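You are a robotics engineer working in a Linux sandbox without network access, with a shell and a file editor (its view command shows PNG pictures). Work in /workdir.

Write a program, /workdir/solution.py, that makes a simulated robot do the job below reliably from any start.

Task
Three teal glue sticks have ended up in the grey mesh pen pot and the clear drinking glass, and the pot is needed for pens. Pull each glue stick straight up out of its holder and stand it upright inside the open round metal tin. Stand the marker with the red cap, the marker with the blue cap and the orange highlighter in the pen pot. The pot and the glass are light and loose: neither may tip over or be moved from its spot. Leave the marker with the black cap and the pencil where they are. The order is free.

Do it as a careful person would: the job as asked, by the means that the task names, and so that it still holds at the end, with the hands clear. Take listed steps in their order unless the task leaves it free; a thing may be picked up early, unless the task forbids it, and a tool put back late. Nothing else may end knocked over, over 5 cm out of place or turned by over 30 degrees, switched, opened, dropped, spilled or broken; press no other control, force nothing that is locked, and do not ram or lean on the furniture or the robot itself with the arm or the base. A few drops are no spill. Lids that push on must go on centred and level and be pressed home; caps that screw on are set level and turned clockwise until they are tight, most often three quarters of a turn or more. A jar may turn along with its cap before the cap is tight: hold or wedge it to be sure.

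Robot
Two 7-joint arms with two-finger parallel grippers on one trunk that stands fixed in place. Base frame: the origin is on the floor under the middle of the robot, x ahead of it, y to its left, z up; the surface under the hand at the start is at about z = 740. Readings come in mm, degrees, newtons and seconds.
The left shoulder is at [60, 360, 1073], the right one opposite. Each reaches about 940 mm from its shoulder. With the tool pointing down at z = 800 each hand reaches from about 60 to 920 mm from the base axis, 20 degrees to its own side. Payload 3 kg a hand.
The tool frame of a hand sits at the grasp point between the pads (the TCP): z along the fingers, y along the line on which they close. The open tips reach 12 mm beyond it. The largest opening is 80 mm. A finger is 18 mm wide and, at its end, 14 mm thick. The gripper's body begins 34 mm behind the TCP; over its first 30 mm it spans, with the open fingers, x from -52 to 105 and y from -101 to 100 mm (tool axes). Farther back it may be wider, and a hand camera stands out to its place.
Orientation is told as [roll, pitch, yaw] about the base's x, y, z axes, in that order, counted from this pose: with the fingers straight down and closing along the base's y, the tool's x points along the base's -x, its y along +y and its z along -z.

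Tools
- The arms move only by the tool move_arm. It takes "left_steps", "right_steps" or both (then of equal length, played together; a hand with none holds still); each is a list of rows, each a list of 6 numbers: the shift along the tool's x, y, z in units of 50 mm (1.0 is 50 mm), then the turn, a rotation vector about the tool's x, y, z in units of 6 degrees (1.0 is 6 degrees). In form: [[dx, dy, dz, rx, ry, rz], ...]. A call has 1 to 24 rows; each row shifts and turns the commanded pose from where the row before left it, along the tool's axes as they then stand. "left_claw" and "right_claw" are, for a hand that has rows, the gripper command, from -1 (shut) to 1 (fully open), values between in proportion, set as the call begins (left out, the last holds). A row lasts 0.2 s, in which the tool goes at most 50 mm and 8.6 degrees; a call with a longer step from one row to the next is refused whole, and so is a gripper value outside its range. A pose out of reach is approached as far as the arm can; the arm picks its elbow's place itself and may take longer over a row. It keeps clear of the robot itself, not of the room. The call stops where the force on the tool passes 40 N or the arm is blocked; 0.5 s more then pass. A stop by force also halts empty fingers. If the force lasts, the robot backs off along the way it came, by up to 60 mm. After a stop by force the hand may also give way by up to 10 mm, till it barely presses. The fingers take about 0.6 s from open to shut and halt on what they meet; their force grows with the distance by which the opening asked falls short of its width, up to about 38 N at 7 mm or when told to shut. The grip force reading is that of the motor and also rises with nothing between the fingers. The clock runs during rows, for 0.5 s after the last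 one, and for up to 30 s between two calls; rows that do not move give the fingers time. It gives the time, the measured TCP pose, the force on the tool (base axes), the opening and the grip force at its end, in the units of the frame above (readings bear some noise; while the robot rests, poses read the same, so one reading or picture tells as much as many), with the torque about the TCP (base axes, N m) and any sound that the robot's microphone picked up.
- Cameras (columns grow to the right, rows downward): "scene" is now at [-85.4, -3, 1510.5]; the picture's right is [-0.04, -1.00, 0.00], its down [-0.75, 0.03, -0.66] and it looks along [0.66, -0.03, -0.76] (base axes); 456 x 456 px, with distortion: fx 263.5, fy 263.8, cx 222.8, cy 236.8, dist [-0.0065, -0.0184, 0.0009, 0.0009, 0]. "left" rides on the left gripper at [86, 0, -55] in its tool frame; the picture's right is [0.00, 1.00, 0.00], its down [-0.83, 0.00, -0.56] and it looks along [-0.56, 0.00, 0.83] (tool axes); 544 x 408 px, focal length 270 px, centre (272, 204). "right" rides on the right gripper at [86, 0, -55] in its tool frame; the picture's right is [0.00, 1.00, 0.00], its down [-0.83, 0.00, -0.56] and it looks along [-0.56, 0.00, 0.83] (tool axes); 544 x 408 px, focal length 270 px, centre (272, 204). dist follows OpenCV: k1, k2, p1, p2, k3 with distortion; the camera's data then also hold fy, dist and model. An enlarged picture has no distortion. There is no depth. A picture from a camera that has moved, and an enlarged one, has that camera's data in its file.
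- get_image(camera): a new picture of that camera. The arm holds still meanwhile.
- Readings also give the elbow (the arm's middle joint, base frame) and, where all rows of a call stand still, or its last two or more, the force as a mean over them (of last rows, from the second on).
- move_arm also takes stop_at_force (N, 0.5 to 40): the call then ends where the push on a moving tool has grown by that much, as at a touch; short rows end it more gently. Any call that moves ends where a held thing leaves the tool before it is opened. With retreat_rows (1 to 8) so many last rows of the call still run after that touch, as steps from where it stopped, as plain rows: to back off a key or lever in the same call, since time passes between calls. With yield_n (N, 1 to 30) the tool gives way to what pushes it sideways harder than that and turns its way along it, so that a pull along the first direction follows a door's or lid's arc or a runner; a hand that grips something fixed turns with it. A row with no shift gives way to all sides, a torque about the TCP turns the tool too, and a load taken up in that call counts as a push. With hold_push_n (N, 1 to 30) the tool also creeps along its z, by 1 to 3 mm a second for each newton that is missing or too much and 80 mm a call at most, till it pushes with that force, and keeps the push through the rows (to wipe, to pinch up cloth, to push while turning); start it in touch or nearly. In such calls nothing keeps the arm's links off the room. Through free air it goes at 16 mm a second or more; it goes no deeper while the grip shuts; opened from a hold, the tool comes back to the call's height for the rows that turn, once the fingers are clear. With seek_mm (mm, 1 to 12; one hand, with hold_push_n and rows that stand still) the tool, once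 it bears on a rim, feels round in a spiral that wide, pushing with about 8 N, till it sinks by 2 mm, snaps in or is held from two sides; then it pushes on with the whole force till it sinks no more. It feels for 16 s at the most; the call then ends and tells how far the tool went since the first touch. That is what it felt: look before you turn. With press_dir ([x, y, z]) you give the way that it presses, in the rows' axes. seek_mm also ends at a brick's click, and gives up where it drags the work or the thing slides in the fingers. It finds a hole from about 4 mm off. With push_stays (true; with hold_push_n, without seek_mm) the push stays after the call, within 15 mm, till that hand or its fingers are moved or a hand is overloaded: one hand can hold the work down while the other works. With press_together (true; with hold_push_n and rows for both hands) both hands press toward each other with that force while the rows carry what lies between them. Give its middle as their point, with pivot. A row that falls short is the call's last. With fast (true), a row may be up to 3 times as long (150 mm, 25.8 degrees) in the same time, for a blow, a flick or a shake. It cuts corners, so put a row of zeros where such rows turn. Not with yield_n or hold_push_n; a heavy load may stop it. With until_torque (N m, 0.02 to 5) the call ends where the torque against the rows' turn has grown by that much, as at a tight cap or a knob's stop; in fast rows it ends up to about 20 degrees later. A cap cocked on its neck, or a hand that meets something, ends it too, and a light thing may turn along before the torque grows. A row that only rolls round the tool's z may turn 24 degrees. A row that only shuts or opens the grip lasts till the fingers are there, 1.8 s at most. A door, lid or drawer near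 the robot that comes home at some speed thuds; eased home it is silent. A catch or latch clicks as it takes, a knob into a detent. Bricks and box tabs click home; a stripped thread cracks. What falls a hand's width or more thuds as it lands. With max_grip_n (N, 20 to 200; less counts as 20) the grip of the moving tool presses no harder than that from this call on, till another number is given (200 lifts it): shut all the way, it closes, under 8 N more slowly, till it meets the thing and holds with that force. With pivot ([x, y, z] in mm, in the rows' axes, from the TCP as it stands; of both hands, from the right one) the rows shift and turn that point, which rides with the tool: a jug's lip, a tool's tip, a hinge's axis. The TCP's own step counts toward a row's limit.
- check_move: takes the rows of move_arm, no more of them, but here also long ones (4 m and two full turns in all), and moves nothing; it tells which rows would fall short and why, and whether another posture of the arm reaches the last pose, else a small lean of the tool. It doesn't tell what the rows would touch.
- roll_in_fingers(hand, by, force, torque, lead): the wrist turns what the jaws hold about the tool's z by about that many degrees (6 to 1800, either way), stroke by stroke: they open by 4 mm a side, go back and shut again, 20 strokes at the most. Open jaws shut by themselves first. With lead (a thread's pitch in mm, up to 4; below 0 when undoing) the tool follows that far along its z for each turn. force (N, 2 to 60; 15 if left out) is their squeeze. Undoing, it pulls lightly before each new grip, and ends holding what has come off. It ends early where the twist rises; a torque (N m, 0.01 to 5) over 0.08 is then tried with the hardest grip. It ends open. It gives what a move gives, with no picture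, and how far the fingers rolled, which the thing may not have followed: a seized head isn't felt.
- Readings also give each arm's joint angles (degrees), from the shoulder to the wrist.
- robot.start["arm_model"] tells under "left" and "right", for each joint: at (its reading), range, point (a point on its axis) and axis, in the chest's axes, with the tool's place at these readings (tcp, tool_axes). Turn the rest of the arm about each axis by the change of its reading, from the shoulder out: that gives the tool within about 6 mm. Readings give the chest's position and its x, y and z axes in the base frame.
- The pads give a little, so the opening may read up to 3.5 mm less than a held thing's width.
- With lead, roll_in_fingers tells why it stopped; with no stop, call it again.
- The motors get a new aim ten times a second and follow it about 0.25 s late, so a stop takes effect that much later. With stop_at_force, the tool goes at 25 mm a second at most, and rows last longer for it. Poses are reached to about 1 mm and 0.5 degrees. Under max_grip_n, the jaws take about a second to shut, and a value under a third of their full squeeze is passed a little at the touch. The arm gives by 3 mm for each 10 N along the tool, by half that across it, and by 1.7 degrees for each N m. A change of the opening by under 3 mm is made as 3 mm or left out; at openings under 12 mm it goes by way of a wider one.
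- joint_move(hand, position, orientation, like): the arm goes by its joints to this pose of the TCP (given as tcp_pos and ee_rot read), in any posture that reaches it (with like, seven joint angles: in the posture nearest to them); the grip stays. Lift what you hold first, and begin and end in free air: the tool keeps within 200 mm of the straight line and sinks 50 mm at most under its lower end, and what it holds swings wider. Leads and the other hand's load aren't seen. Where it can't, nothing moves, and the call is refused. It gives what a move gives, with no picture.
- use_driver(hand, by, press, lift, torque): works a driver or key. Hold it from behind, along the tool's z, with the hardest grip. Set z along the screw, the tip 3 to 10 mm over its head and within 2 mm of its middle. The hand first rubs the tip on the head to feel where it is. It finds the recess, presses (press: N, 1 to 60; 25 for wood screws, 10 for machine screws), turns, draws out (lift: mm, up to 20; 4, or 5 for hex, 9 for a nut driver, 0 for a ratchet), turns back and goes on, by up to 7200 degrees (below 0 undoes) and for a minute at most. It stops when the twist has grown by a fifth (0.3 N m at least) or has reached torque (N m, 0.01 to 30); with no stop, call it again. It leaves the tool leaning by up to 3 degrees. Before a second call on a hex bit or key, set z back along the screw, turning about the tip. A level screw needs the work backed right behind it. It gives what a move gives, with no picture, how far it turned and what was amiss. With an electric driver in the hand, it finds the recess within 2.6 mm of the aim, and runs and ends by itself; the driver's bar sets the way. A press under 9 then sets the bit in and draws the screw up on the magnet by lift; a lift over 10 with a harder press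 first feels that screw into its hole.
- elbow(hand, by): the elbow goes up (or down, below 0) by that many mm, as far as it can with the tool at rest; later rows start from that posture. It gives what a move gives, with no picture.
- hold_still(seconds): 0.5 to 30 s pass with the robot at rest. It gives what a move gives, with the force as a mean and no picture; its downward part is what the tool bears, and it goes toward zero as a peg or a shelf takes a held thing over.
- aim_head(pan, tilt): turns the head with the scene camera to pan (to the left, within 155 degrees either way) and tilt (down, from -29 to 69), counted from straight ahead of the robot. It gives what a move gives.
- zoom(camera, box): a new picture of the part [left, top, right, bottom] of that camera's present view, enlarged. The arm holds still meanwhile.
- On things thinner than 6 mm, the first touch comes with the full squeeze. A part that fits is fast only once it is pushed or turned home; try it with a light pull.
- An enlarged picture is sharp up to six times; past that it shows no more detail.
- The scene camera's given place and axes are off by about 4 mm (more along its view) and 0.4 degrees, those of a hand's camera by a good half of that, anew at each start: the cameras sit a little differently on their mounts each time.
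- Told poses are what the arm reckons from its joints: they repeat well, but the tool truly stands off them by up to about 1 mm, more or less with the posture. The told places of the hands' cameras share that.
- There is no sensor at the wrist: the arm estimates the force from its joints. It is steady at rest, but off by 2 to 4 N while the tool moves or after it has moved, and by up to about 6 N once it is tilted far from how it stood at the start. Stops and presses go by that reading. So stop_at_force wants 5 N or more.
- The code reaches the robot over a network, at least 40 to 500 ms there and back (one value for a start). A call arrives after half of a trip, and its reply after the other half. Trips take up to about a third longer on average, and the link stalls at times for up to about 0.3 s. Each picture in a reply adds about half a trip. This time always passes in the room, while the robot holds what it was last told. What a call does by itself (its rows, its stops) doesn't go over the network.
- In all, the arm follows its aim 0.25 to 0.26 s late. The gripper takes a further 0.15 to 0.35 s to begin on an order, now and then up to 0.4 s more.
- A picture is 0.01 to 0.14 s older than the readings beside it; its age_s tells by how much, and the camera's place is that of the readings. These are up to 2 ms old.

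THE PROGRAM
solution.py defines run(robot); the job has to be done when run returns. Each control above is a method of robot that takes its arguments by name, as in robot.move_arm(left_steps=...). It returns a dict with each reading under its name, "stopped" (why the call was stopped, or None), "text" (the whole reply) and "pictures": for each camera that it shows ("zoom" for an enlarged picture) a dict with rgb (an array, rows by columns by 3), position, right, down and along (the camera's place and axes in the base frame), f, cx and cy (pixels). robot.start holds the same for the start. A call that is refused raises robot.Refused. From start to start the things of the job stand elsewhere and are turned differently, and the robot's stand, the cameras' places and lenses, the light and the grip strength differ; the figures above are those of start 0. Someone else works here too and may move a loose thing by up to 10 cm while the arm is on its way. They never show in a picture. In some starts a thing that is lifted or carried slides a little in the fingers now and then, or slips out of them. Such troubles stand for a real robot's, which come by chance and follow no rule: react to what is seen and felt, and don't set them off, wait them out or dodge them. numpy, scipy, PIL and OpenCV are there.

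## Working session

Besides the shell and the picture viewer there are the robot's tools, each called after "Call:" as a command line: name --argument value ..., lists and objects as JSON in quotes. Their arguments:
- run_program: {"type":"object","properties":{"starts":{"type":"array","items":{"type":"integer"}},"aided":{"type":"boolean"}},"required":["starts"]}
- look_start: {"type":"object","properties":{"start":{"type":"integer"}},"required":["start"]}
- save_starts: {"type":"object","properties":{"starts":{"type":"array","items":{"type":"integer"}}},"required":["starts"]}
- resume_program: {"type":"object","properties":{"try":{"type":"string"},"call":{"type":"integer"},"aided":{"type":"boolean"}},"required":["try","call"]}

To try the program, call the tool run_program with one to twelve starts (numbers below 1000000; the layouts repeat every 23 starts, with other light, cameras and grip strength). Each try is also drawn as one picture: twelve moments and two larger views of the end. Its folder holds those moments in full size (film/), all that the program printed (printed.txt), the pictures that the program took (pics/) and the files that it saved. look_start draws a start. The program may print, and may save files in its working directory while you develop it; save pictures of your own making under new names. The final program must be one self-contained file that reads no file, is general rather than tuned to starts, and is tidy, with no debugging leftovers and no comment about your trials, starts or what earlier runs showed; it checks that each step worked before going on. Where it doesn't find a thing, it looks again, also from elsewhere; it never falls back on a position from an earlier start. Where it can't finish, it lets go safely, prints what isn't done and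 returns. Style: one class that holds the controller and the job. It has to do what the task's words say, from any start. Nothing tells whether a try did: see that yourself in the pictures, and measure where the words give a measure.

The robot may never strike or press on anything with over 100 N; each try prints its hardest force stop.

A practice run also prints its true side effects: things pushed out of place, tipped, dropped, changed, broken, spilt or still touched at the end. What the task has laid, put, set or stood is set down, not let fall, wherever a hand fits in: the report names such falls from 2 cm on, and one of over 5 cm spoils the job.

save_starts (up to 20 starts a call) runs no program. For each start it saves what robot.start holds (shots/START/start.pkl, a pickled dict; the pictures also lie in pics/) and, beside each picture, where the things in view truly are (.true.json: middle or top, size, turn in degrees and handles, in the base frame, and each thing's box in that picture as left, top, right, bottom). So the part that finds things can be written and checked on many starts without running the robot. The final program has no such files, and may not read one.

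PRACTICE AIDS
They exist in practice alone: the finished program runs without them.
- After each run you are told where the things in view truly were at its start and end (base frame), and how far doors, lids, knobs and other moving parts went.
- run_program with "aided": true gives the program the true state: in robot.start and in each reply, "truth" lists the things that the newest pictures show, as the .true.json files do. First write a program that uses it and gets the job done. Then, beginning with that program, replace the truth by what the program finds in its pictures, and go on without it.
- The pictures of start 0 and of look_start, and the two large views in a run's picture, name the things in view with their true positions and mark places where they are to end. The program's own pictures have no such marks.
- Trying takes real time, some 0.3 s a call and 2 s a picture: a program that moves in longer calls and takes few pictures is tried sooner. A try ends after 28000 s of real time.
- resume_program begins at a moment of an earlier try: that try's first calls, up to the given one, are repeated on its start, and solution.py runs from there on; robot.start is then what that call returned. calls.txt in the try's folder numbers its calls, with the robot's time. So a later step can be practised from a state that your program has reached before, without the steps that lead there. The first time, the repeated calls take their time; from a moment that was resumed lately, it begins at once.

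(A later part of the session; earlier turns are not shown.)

View /workdir/runs/026_start130/film.png

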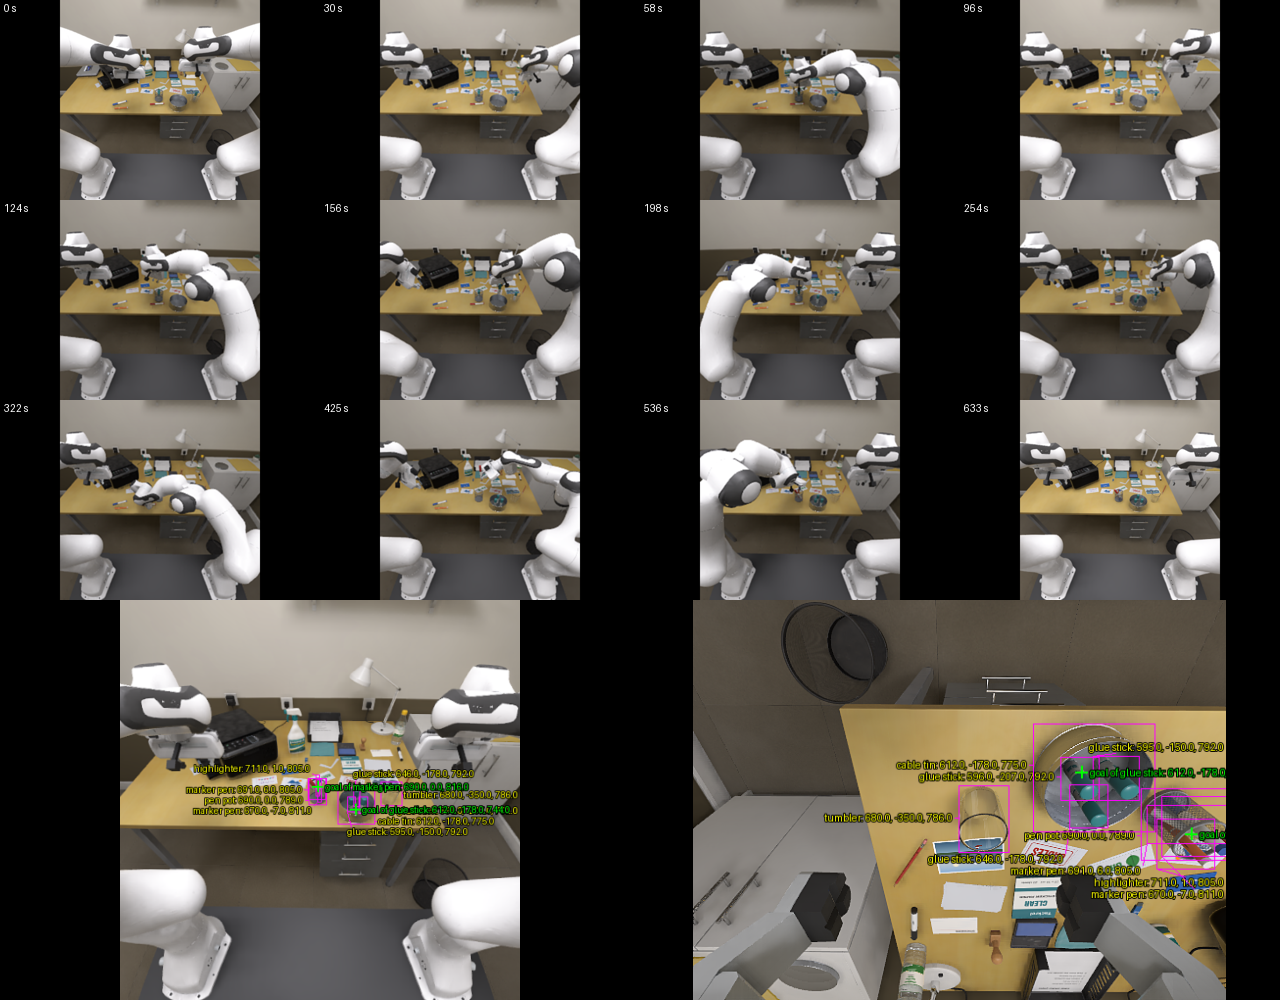

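View /workdir/runs/026_start133/film.png

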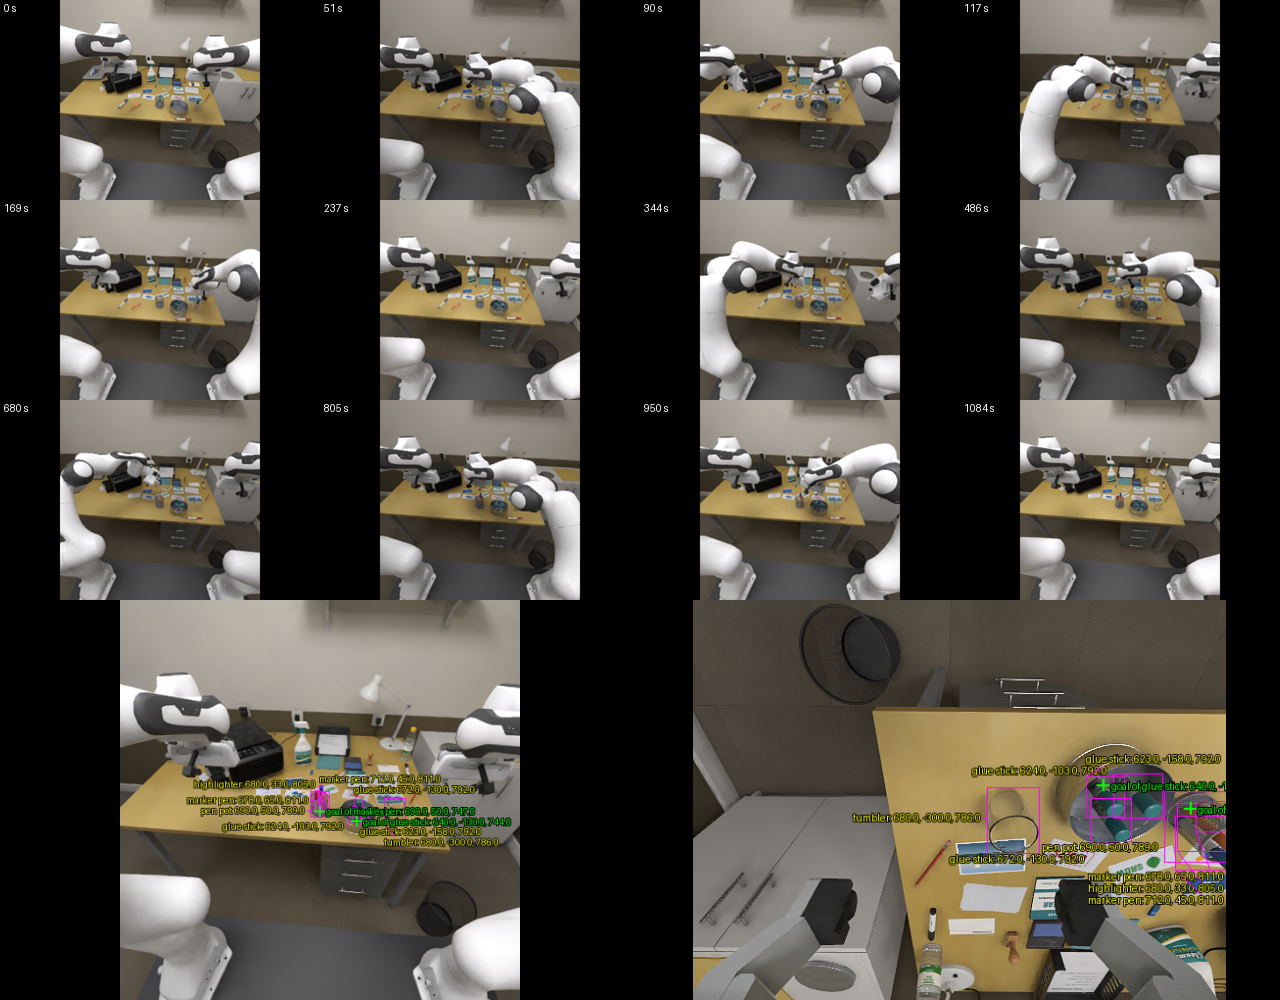

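```bash
cd /workdir && sed -n 420,860p solution.py
```

```text
    # ---------------------------------------------------------------- pictures

    @staticmethod
    def project(view, points):
        """Pixel columns and rows of points in the base frame."""
        local = (points - view.position) @ view.axes
        scale = view.f / np.maximum(local[..., 2], 1.0)
        return view.cx - 0.5 + scale * local[..., 0], view.cy - 0.5 + scale * local[..., 1]

    def sample(self, view, image, points):
        """The image's values at a two-dimensional array of points; zero outside the picture."""
        u, v = self.project(view, points)
        return cv2.remap(image, u.astype(np.float32), v.astype(np.float32), cv2.INTER_LINEAR)

    @staticmethod
    def camera_of(picture, error=(0, 0, 0)):
        """The camera that took a picture, shifted by an error in the tool frame."""
        axes = np.column_stack([picture["right"], picture["down"], picture["along"]])
        return Record(position=picture["position"] + axes @ CAMERA_AXES.T @ error, axes=axes,
                      f=picture["f"], cx=picture["cx"], cy=picture["cy"])

    def climb(self, score, start, spread, rounds=12, size=120):
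        """Search for the best score around a start by drawing ever closer samples."""
        best, middle = np.array(start, float), np.array(start, float)
        scale = np.diag(np.array(spread, float))
        for _ in range(rounds):
            trials = middle + self.random.standard_normal((size, len(scale))) @ scale
            trials[0] = best
            scores = score(trials)
            elite = trials[np.argsort(-scores)[:size // 8]]
            best, middle = elite[0], elite.mean(0)
            scale = np.vstack([1.1 * (elite - middle) / np.sqrt(len(elite)),
                               0.35 * np.diag(np.linalg.norm(scale, axis=0))])
        return best, scores.max()

    def place_error(self, picture, pose):
        """How far a hand camera sits off its told place, from where it sees the open fingers.

        The black pads meet the grey fingers along two edges that show before any background.
        """
        grey = cv2.GaussianBlur(picture["rgb"].astype(np.float32).mean(2), (0, 0), 0.7)
        along = np.linspace(0, 1, 12)[:, None]
        edges = np.concatenate([[8.75, 49.6, -4] + along * [0, 0, 11],
                                [-6.5, 48.3, -5.5] + along * [13.5, 0, 0]])
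        edges = np.concatenate([edges, edges * [1, -1, 1]])
        outward = np.sign(edges[:, 1:2]) * [0, 1, 0]
        view, (position, axes) = self.camera_of(picture), pose

        def contrast(errors, width):
            dark, light = (self.sample(view, grey, position + (points - errors[:, None]) @ axes.T)
                           for points in (edges - width * outward, edges + width * outward))
            return np.maximum(light - dark, -20).mean(1)

        grid = np.array(list(product(np.arange(-9.0, 9.5), repeat=3)))
        start = grid[np.argmax(contrast(grid, 1.0))]
        return self.climb(lambda errors: contrast(errors, 0.4), start, [0.7] * 3)[0]

    def calibrate(self, hand, shots):
        """Learn a camera's place from the fingers, and its colour cast from the desk top."""
        pixels = np.concatenate([picture["rgb"][:270].reshape(-1, 3) for picture, _ in shots]) + 4.0
        yellow = np.log(pixels[:, 1] / pixels[:, 2])
        bright = pixels[:, 1] > 0.7 * np.percentile(pixels[:, 1], 80)
        desk = pixels[bright & (abs(yellow - np.median(yellow[bright])) < 0.12)]
        self.cameras[hand] = Record(gain=(DESK_RGB / np.median(desk, 0)).astype(np.float32),
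                                    error=np.median([self.place_error(*shot) for shot in shots], 0))

    def make_view(self, hand, picture, pose, opening):
        """Turn a picture into maps of how strongly each pixel shows each colour."""
        camera = self.cameras[hand]
        view = self.camera_of(picture, camera.error)
        blur = 0.6 if view.f < 400 else 1.1
        rgb = (cv2.GaussianBlur(picture["rgb"].astype(np.float32), (0, 0), blur) + 4) * camera.gain
        red, blue = np.log(rgb[..., 0] / rgb[..., 1]), np.log(rgb[..., 2] / rgb[..., 1])
        view.light = np.log(rgb[..., 1] / np.float32(DESK_RGB[1]))
        view.tones = np.dstack([view.light, red, blue])
        view.grey = ramp(np.hypot(red, blue), 0.42, 0.08)
        view.maps = {
            "teal": ramp(-red, 0.04, 0.26) * ramp(blue + 0.1 * red, 0.2, 0.08) * ramp(blue, -0.5, -0.3),
            "blue": ramp(blue, 0.08, 0.34) * ramp(blue + 0.6 * red, -0.1, 0.05),
            "red": ramp(red, 0.25, 0.65) * ramp(blue + 0.25 * red, -0.25, -0.05),
            "orange": ramp(red, 0.24, 0.45) * ramp(-blue, 0.15, 0.3),
            "white": view.grey * ramp(view.light, -1.5, -0.7),
            "desk": ramp(np.hypot(red - 0.14, blue + 0.45), 0.22, 0.12) * ramp(view.light, -1.3, -1),
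        }
        view.seen = np.ones_like(red)
        self.hide_fingers(view, pose, opening)
        return view

    def hide(self, view, points):
        """Leave out the part of a view that a convex body covers."""
        hull = cv2.convexHull(np.column_stack(self.project(view, points)).astype(np.int32))
        cv2.fillConvexPoly(view.seen, hull, 0.0)

    def hide_fingers(self, view, pose, opening):
        for finger in finger_points(opening):
            self.hide(view, pose[0] + finger @ pose[1].T)

    def without(self, views, rods):
        """Copies of the views that leave out these rods' colour and the pot's near rim."""
        views = [altered(view, seen=view.seen.copy()) for view in views]
        pot = self.holders["pot"]
        rim = np.append(pot.centre, DESK + pot.height - 2.5)
        for view in views:
            arc = rim + 38 * heading(bearing(view.position - rim) + np.arange(-70, 71, 14))
            for start, end in zip(arc, arc[1:]):
                self.hide(view, cylinder_points(start, end, 3.2))
            for rod in rods:
                for start, stop, radius, coloured in rod.kind.bands:
                    if coloured:
                        self.hide(view, cylinder_points(rod.tail + start * rod.axis,
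                                                        rod.tail + stop * rod.axis, radius + 1))
        return views

    def shoot(self, hand, points=None):
        """A picture from a hand's camera, enlarged round the points if any are given."""
        if points is None:
            return self.robot.get_image(camera=hand)["pictures"][hand]
        position, axes = self.measured(hand)
        wide = self.robot.start["pictures"][hand]
        camera = Record(position=position + axes @ CAMERA_PLACE, axes=axes @ CAMERA_AXES,
                        f=wide["f"], cx=wide["cx"], cy=wide["cy"])
        pixels = np.column_stack(self.project(camera, points))
        low = np.clip(pixels.min(0) - 12, 0, PICTURE - 90)
        high = np.clip(pixels.max(0) + 12, low + 90, PICTURE)
        box = [int(value) for value in (*low, *high)]
        return self.robot.zoom(camera=hand, box=box)["pictures"]["zoom"]

    def snap(self, hand, points=None):
        """A view of the room from a hand's camera, leaving out what the hand holds."""
        view = self.make_view(hand, self.shoot(hand, points), self.measured(hand), self.opening(hand))
        if self.holds(hand):
            self.hide(view, cylinder_points(*self.ends(self.carried()), self.held.kind.radius + 3))
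        return view

    # ----------------------------------------------------------------- holders

    def holder_score(self, name, views, centres, width):
        """How well the views show this holder's edges at each of the centres."""
        shape = HOLDERS[name]
        top, radius, inset = DESK + shape.height, shape.radius, min(width, 1.5)
        # Angle from the far side, then radius and height of a point on it and of one beside it.
        if name == "pot":
            pairs = [(a, radius - inset, top, radius + width, top) for a in range(-105, 106, 7)]
            pairs += [(a, 39 - width, DESK, 39 + width, DESK) for a in range(120, 241, 12)]
        elif name == "tin":
            pairs = [(a, 79.5 - width, top, 79.5 + width, top) for a in range(0, 360, 9)]
        else:
            pairs = [(a, 38.3, top - 0.7, 38.3 + side * (1.2 + width), top - 0.7)
                     for a in range(0, 360, 12) for side in (-1, 1)]
        angle, *rings = np.array(pairs, float).T
        total = weight = 0
        for view in views:
            away = centres[:, :2] - view.position[:2]
            spokes = heading(np.degrees(np.arctan2(away[:, 1:], away[:, :1])) + angle)
            image = np.dstack([view.grey, view.light, view.seen])
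            on, off = (self.sample(view, image, centres[:, None] + spokes * r[:, None] + z[:, None] * UP)
                       for r, z in (rings[:2], rings[2:]))
            darker = (off[..., 1] - on[..., 1]) / 0.6
            if name == "glass":
                contrast = np.clip(darker, -1, 1)
            else:
                contrast = np.maximum(on[..., 0] - off[..., 0],
                                      np.clip(darker, -1, 1) * on[..., 0] * off[..., 0])
            seen = on[..., 2] * off[..., 2]
            total, weight = total + (contrast * seen).sum(1), weight + seen.sum(1)
        return total / np.maximum(weight, len(pairs) * min(len(views), 1.5))

    def fit_holder(self, name, views, low, high, others=()):
        """The best place for a holder within a rectangle, clear of other holders, and its score."""
        grid = np.array([(x, y, 0.0) for x in np.arange(low[0], high[0], 4.0)
                         for y in np.arange(low[1], high[1], 4.0)])
        grid = grid[self.map_value("edge", grid) > HOLDERS[name].radius - 20]
        for other in others:
            gap = np.linalg.norm(grid[:, :2] - other.centre, axis=1) - other.radius
            grid = grid[gap > HOLDERS[name].radius - 12]
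        if not len(grid):
            return None, 0.0
        scores = np.concatenate([self.holder_score(name, views, part, 3.5)
                                 for part in np.array_split(grid, len(grid) // 4000 + 1)])
        widths = (1.5, 3.0) if views[0].f < 300 else (0.6, 1.5)

        def score(centres):
            return np.mean([self.holder_score(name, views, centres, w) for w in widths], 0)

        fits = [self.climb(score, start, [2.5, 2.5, 0], 8, 48)
                for start in grid[np.argsort(-scores)[:3]]]
        centre, quality = max(fits, key=lambda fit: fit[1])
        return centre[:2], quality

    def find_holders(self, views):
        """Note the holders anew from wide views, if they all show. Returns whether they do."""
        found = {}
        for name, shape in HOLDERS.items():
            centre, quality = self.fit_holder(name, views, *HOLDER_AREA, found.values())
            if quality < shape.sure:
                return False
            found[name] = altered(shape, name=name, centre=centre)
        self.holders = found
        return True

    def refit_holder(self, name, views):
        """Measure a holder again near its noted place, with what is in it. Returns how far it lay off."""
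        old = self.holders[name].centre
        centre, quality = self.fit_holder(name, views, old - 14, old + 16)
        if quality < HOLDERS[name].sure + 0.1:
            raise RuntimeError(f"the {name} is not where it was")
        for rod in self.contents(name):
            rod.tail[:2] += centre - old
        self.holders[name].centre = centre
        return np.linalg.norm(centre - old)

    def holder_points(self, name):
        """Points that enclose a holder and what stands in it."""
        holder = self.holders[name]
        foot = np.append(holder.centre, DESK)
        top = max([DESK + 110] + [end[2] for rod in self.contents(name) for end in self.ends(rod)])
        return cylinder_points(foot, np.append(holder.centre, top), holder.radius + 4)

    # -------------------------------------------------------------------- rods

    @staticmethod
    def ends(rod):
        return rod.tail, rod.tail + rod.kind.length * rod.axis

    def foot(self, rod):
        return min(self.ends(rod), key=lambda end: end[2])

    def carried(self, pose=None):
        """The held rod in the base frame, with the hand where it is or in this pose."""
        held = self.held
        position, axes = pose or self.measured(held.hand)
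        return Record(name=held.name, kind=held.kind, tail=position + axes @ held.tail,
                      axis=axes @ held.axis)

    def holder_of(self, rod):
        """Name of the holder in which a rod rests, or None."""
        for name, holder in self.holders.items():
            if np.linalg.norm(self.foot(rod)[:2] - holder.centre) < holder.radius:
                return name
        return None

    def contents(self, name):
        return [rod for rod in self.rods if self.holder_of(rod) == name]

    def missing(self, name):
        """How many rods of this kind are neither noted nor held."""
        held = [self.held] if self.held else []
        return RODS[name].count - sum(rod.name == name for rod in self.rods + held)

    def outline(self, name, width):
        """Pairs of points just inside and outside the edges of a rod's bands.

        Rows: length and radius of the inner point, the same of the outer one, angle round
        the axis from the side facing the camera, the end that the pair lies on (or 0),
        and its weights for the rod's colour and for white.
        """
        if (name, width) not in self.outlines:
            kind, rows = RODS[name], []
            for start, stop, radius, coloured in kind.bands:
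                weights, inset = (1, 0) if coloured else (0, 0.6), min(width, (stop - start) / 2)
                count = int(np.ceil((stop - start) / (7 if coloured else 11)))
                for s, angle in product(np.linspace(start, stop - 3, 2 * count + 1)[1::2], (-90, 90)):
                    rows.append((s, radius - width, s, radius + width, angle, 0, *weights))
                for s, way in ((start, -1), (stop, 1)):
                    if s in (0, kind.length):
                        r = kind.tip if way > 0 else radius
                        rows += [(s - way * inset, r - width, s + way * width, r + width, angle, way,
                                  *weights) for angle in (-60, -30, 0, 30, 60)]
                    elif coloured:
                        rows += [(s - way * inset, radius, s + way * inset, radius, angle, 0, *weights)
                                 for angle in (-45, 0, 45)]
            self.outlines[name, width] = np.array(rows, np.float32)
        return self.outlines[name, width]

    def edge_samples(self, kind, rows, view, image, tails, axes):
        """The image's values just inside and just outside the outlines of rods in these poses."""
        angle, end = np.radians(rows[:, 4]), rows[:, 5]
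        to_camera = view.position - tails
        along = (to_camera * axes).sum(1, keepdims=True)
        facing = unit(to_camera - along * axes)
        beyond = end * (along - (end > 0) * kind.length) > 0   # then the far arc is the edge
        spokes = (np.where(beyond, -1, 1) * np.cos(angle))[..., None] * facing[:, None] \
            + np.sin(angle)[:, None] * np.cross(axes, facing)[:, None]
        return [self.sample(view, image, tails[:, None] + s[:, None] * axes[:, None] + r[:, None] * spokes)
                for s, r in (rows[:, :2].T, rows[:, 2:4].T)]

    def in_sight(self, view, points):
        """Whether points do not lie behind the tin or the pot, as seen from a view's camera."""
        way, free = view.position - points, True
        for holder in (self.holders["tin"], self.holders["pot"]):
            offset = holder.centre - points[..., :2]
            to_rim = np.maximum(DESK + holder.height - points[..., 2], 0) / np.maximum(way[..., 2], 1)
            nearest = (offset * way[..., :2]).sum(-1) / (way[..., :2] ** 2).sum(-1)
            passing = offset - np.clip(nearest, 0, to_rim)[..., None] * way[..., :2]
            free &= (np.linalg.norm(passing, axis=-1) > holder.radius) \
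                | (np.linalg.norm(offset, axis=-1) < holder.radius)
        return free

    def rod_score(self, name, views, tails, axes, widths, hidden=0.0):
        """How well the views' colours show a rod in each of these poses: 1 is a perfect outline.

        Parts of the outline that cannot be seen score the value of hidden.
        """
        kind = RODS[name]
        rows = np.concatenate([self.outline(name, width) for width in widths])
        weights = np.tile(rows[:, 6:], (len(tails), 1, 1))
        pot, line = self.holders["pot"], tails[:, None] + rows[:, :1] * axes[:, None]
        weights[..., 1] *= (np.linalg.norm(line[..., :2] - pot.centre, axis=2) > pot.radius) \
            | (line[..., 2] > DESK + pot.height)       # white does not show against the mesh
        total = weight = 0
        for view in views:
            image = np.dstack([view.maps[kind.colour], view.maps["white"], view.seen])
            inner, outer = self.edge_samples(kind, rows, view, image, tails, axes)
            seen = inner[..., 2] * outer[..., 2] * self.in_sight(view, line)
            total = total + (((inner - outer)[..., :2] * weights).sum(2) * seen).sum(1)
            weight = weight + (weights.sum(2) * seen).sum(1)
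        whole = np.maximum(weight, weights.sum((1, 2)) * (len(views) if hidden else min(len(views), 1.5)))
        return (total + hidden * (whole - weight)) / whole

    def edge_score(self, name, view, tails, axes, widths):
        """How much a view changes across a rod's outline in these poses, in whatever way."""
        rows = np.concatenate([self.outline(name, width) for width in widths])
        image = np.dstack([view.tones, view.seen])
        inner, outer = self.edge_samples(RODS[name], rows, view, image, tails, axes)
        change = np.tanh(np.linalg.norm((inner - outer)[..., :3], axis=2) / 0.4)
        return (0.3 + (change - 0.3) * inner[..., 3] * outer[..., 3]).mean(1)

    def rest(self, name, poses):
        """Tails and axes of rods that rest on the desk or on a holder's floor.

        A pose is the x and y of the middle of the cap, and a vector along the axis.
        """
        kind, axes = RODS[name], unit(poses[:, 2:])
        tails = np.column_stack([poses[:, :2], np.zeros(len(poses))]) - np.mean(kind.bands[-1][:2]) * axes
        feet = tails + kind.length * axes * (axes[:, 2:] < 0)
        floor = np.full(len(poses), DESK)
        for holder in self.holders.values():
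            floor[np.linalg.norm(feet[:, :2] - holder.centre, axis=1) < holder.radius] += holder.floor
        tails[:, 2] = floor + kind.radius * np.linalg.norm(axes[:, :2], axis=1) \
            - kind.length * np.minimum(axes[:, 2], 0)
        return tails, axes

    def rest_score(self, name, views, poses, widths, others, hidden=0.0):
        """rod_score of resting poses, less penalties for passing through things, for leaning on
        air, and for leaning so little that the rod would right itself."""
        kind = RODS[name]
        tails, axes = self.rest(name, poses)
        line = tails[:, None] + np.linspace(0.08, 0.92, 8)[:, None] * kind.length * axes[:, None]
        gaps = self.clearance(line, others) - kind.radius
        prop = np.where(axes[:, 2] > 0, gaps[:, 4:].min(1), gaps[:, :4].min(1))
        lean, tipping = np.linalg.norm(axes[:, :2], axis=1), 2 * kind.tip / kind.length
        leaning = ramp(lean, 0.02, 0.08) * ramp(abs(axes[:, 2]), 0.08, 0.2)
        return self.rod_score(name, views, tails, axes, widths, hidden) \
            - 0.04 * np.maximum(-4 - gaps.min(1), 0) \
            - leaning * (0.15 * ramp(prop, 3, 8) + 0.1 * ramp(lean, tipping, 0.7 * tipping))

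    def fit_rod(self, name, views, pose, spread, others):
        """Refine a resting pose. The rod is taken as upright or level unless it clearly leans."""
        widths = (1.5, 4.0) if views[0].f < 300 else (0.6, 1.5, 4.0)

        def score(poses, hidden=0.3):
            return self.rest_score(name, views, poses, widths, others, hidden)

        pose, fit = self.climb(score, pose, spread)
        axis = unit(pose[2:])
        if abs(axis[2]) > 0.7:
            plain = self.climb(score, [*pose[:2], 0, 0, np.sign(axis[2])], [3, 3, 0, 0, 0], 8, 48)
        else:
            plain = self.climb(score, [*pose[:2], *axis[:2], 0], [2, 2, 0.02, 0.02, 0], 8, 64)
        poses = (plain[0] if plain[1] > fit - 0.04 else pose)[None]
        tails, axes = self.rest(name, poses)
        return Record(name=name, kind=RODS[name], tail=tails[0], axis=axes[0], quality=score(poses, 0.0)[0])

    def guess_poses(self, name, views):
        """Poses, lying, upright and leaning, that put a coloured band on a patch of that colour."""
        kind, count, guesses = RODS[name], 150, []
        middles = np.array([(start + stop) / 2 for start, stop, _, coloured in kind.bands if coloured])
        for view in views:
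            mask = (view.maps[kind.colour] * view.seen > 0.45).astype(np.uint8)
            _, labels, stats, centres = cv2.connectedComponentsWithStats(mask)
            pixel_area = (np.linalg.norm(view.position[2] - DESK) / view.f) ** 2
            for label in np.argsort(-stats[1:, 4])[:12] + 1:
                if stats[label, 4] * pixel_area < 20:
                    break
                pixels = self.random.choice(np.argwhere(labels == label)[:, ::-1], count).astype(float)
                pixels[::2] = centres[label]
                rays = np.column_stack([(pixels + 0.5 - [view.cx, view.cy]) / view.f,
                                        np.ones(count)]) @ view.axes.T
                lean = np.radians(self.random.choice([90, 90, 90, 90, 0, 0, 0, 12, 22, 32], count))
                axes = heading(self.random.uniform(0, 360, count)) * np.sin(lean)[:, None]
                axes[:, 2] = np.round(np.cos(lean), 6) * self.random.choice([-1, 1], count)
                s = self.random.choice(middles, count)
                z = DESK + 3 + kind.radius * np.sin(lean) + s * axes[:, 2] \
                    - kind.length * np.minimum(axes[:, 2], 0)
                points = view.position + rays * ((z - view.position[2]) / rays[:, 2])[:, None]
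                caps = points + (middles[-1] - s)[:, None] * axes
                guesses.append(np.column_stack([caps[:, :2], axes])[rays[:, 2] < -0.1])
        return np.concatenate(guesses) if guesses else np.zeros((0, 5))

    def find_rod(self, name, views, place):
        """The best new rod of this kind in a holder, or on the bare desk if place is None."""
        views = self.without(views, self.rods)
        poses = self.guess_poses(name, views)
        tails, axes = self.rest(name, poses)
        feet = (tails + RODS[name].length * axes * (axes[:, 2:] < 0))[:, :2]
        inside = {holder.name: np.linalg.norm(feet - holder.centre, axis=1) < holder.radius
                  for holder in self.holders.values()}
        inside[None] = ~np.any(list(inside.values()), 0) & (self.map_value("edge", feet) > -15) \
            & (feet[:, 0] < SHOULDER[0] + REACH + 160)
        poses = poses[inside[place]]
        if not len(poses):
            return None

        def score(trials):
            return self.rest_score(name, views, trials, (4.0,), self.rods)

        order = np.argsort(-np.concatenate([score(part) for part in
                                            np.array_split(poses, len(poses) // 2000 + 1)]))
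        poses, fits = poses[order], []
        while len(poses) and len(fits) < 8:
            fits.append(self.climb(score, poses[0], [5, 5, 0.1, 0.1, 0.04], 6, 80))
            poses = poses[np.linalg.norm((poses - poses[0]) * [1, 1, 40, 40, 40], axis=1) > 16]
        fits.sort(key=lambda fit: -fit[1])
        rods = [self.fit_rod(name, views, pose, [2, 2, 0.04, 0.04, 0.04], self.rods)
                for pose, _ in fits[:3]]
        return max((rod for rod in rods if self.holder_of(rod) == place),
                   key=lambda rod: rod.quality, default=None)

    def find_rods(self, views, place, sure):
        """Note the missing rods that show in a holder, or on the bare desk if place is None."""
        for name in RODS:
            while self.missing(name):
                rod = self.find_rod(name, views, place)
                if rod is None or rod.quality < sure:
                    break
                self.rods.append(rod)

    def refit_rod(self, rod, views):
        """Measure a resting rod again near its noted place."""
        others = [other for other in self.rods if other is not rod]
```

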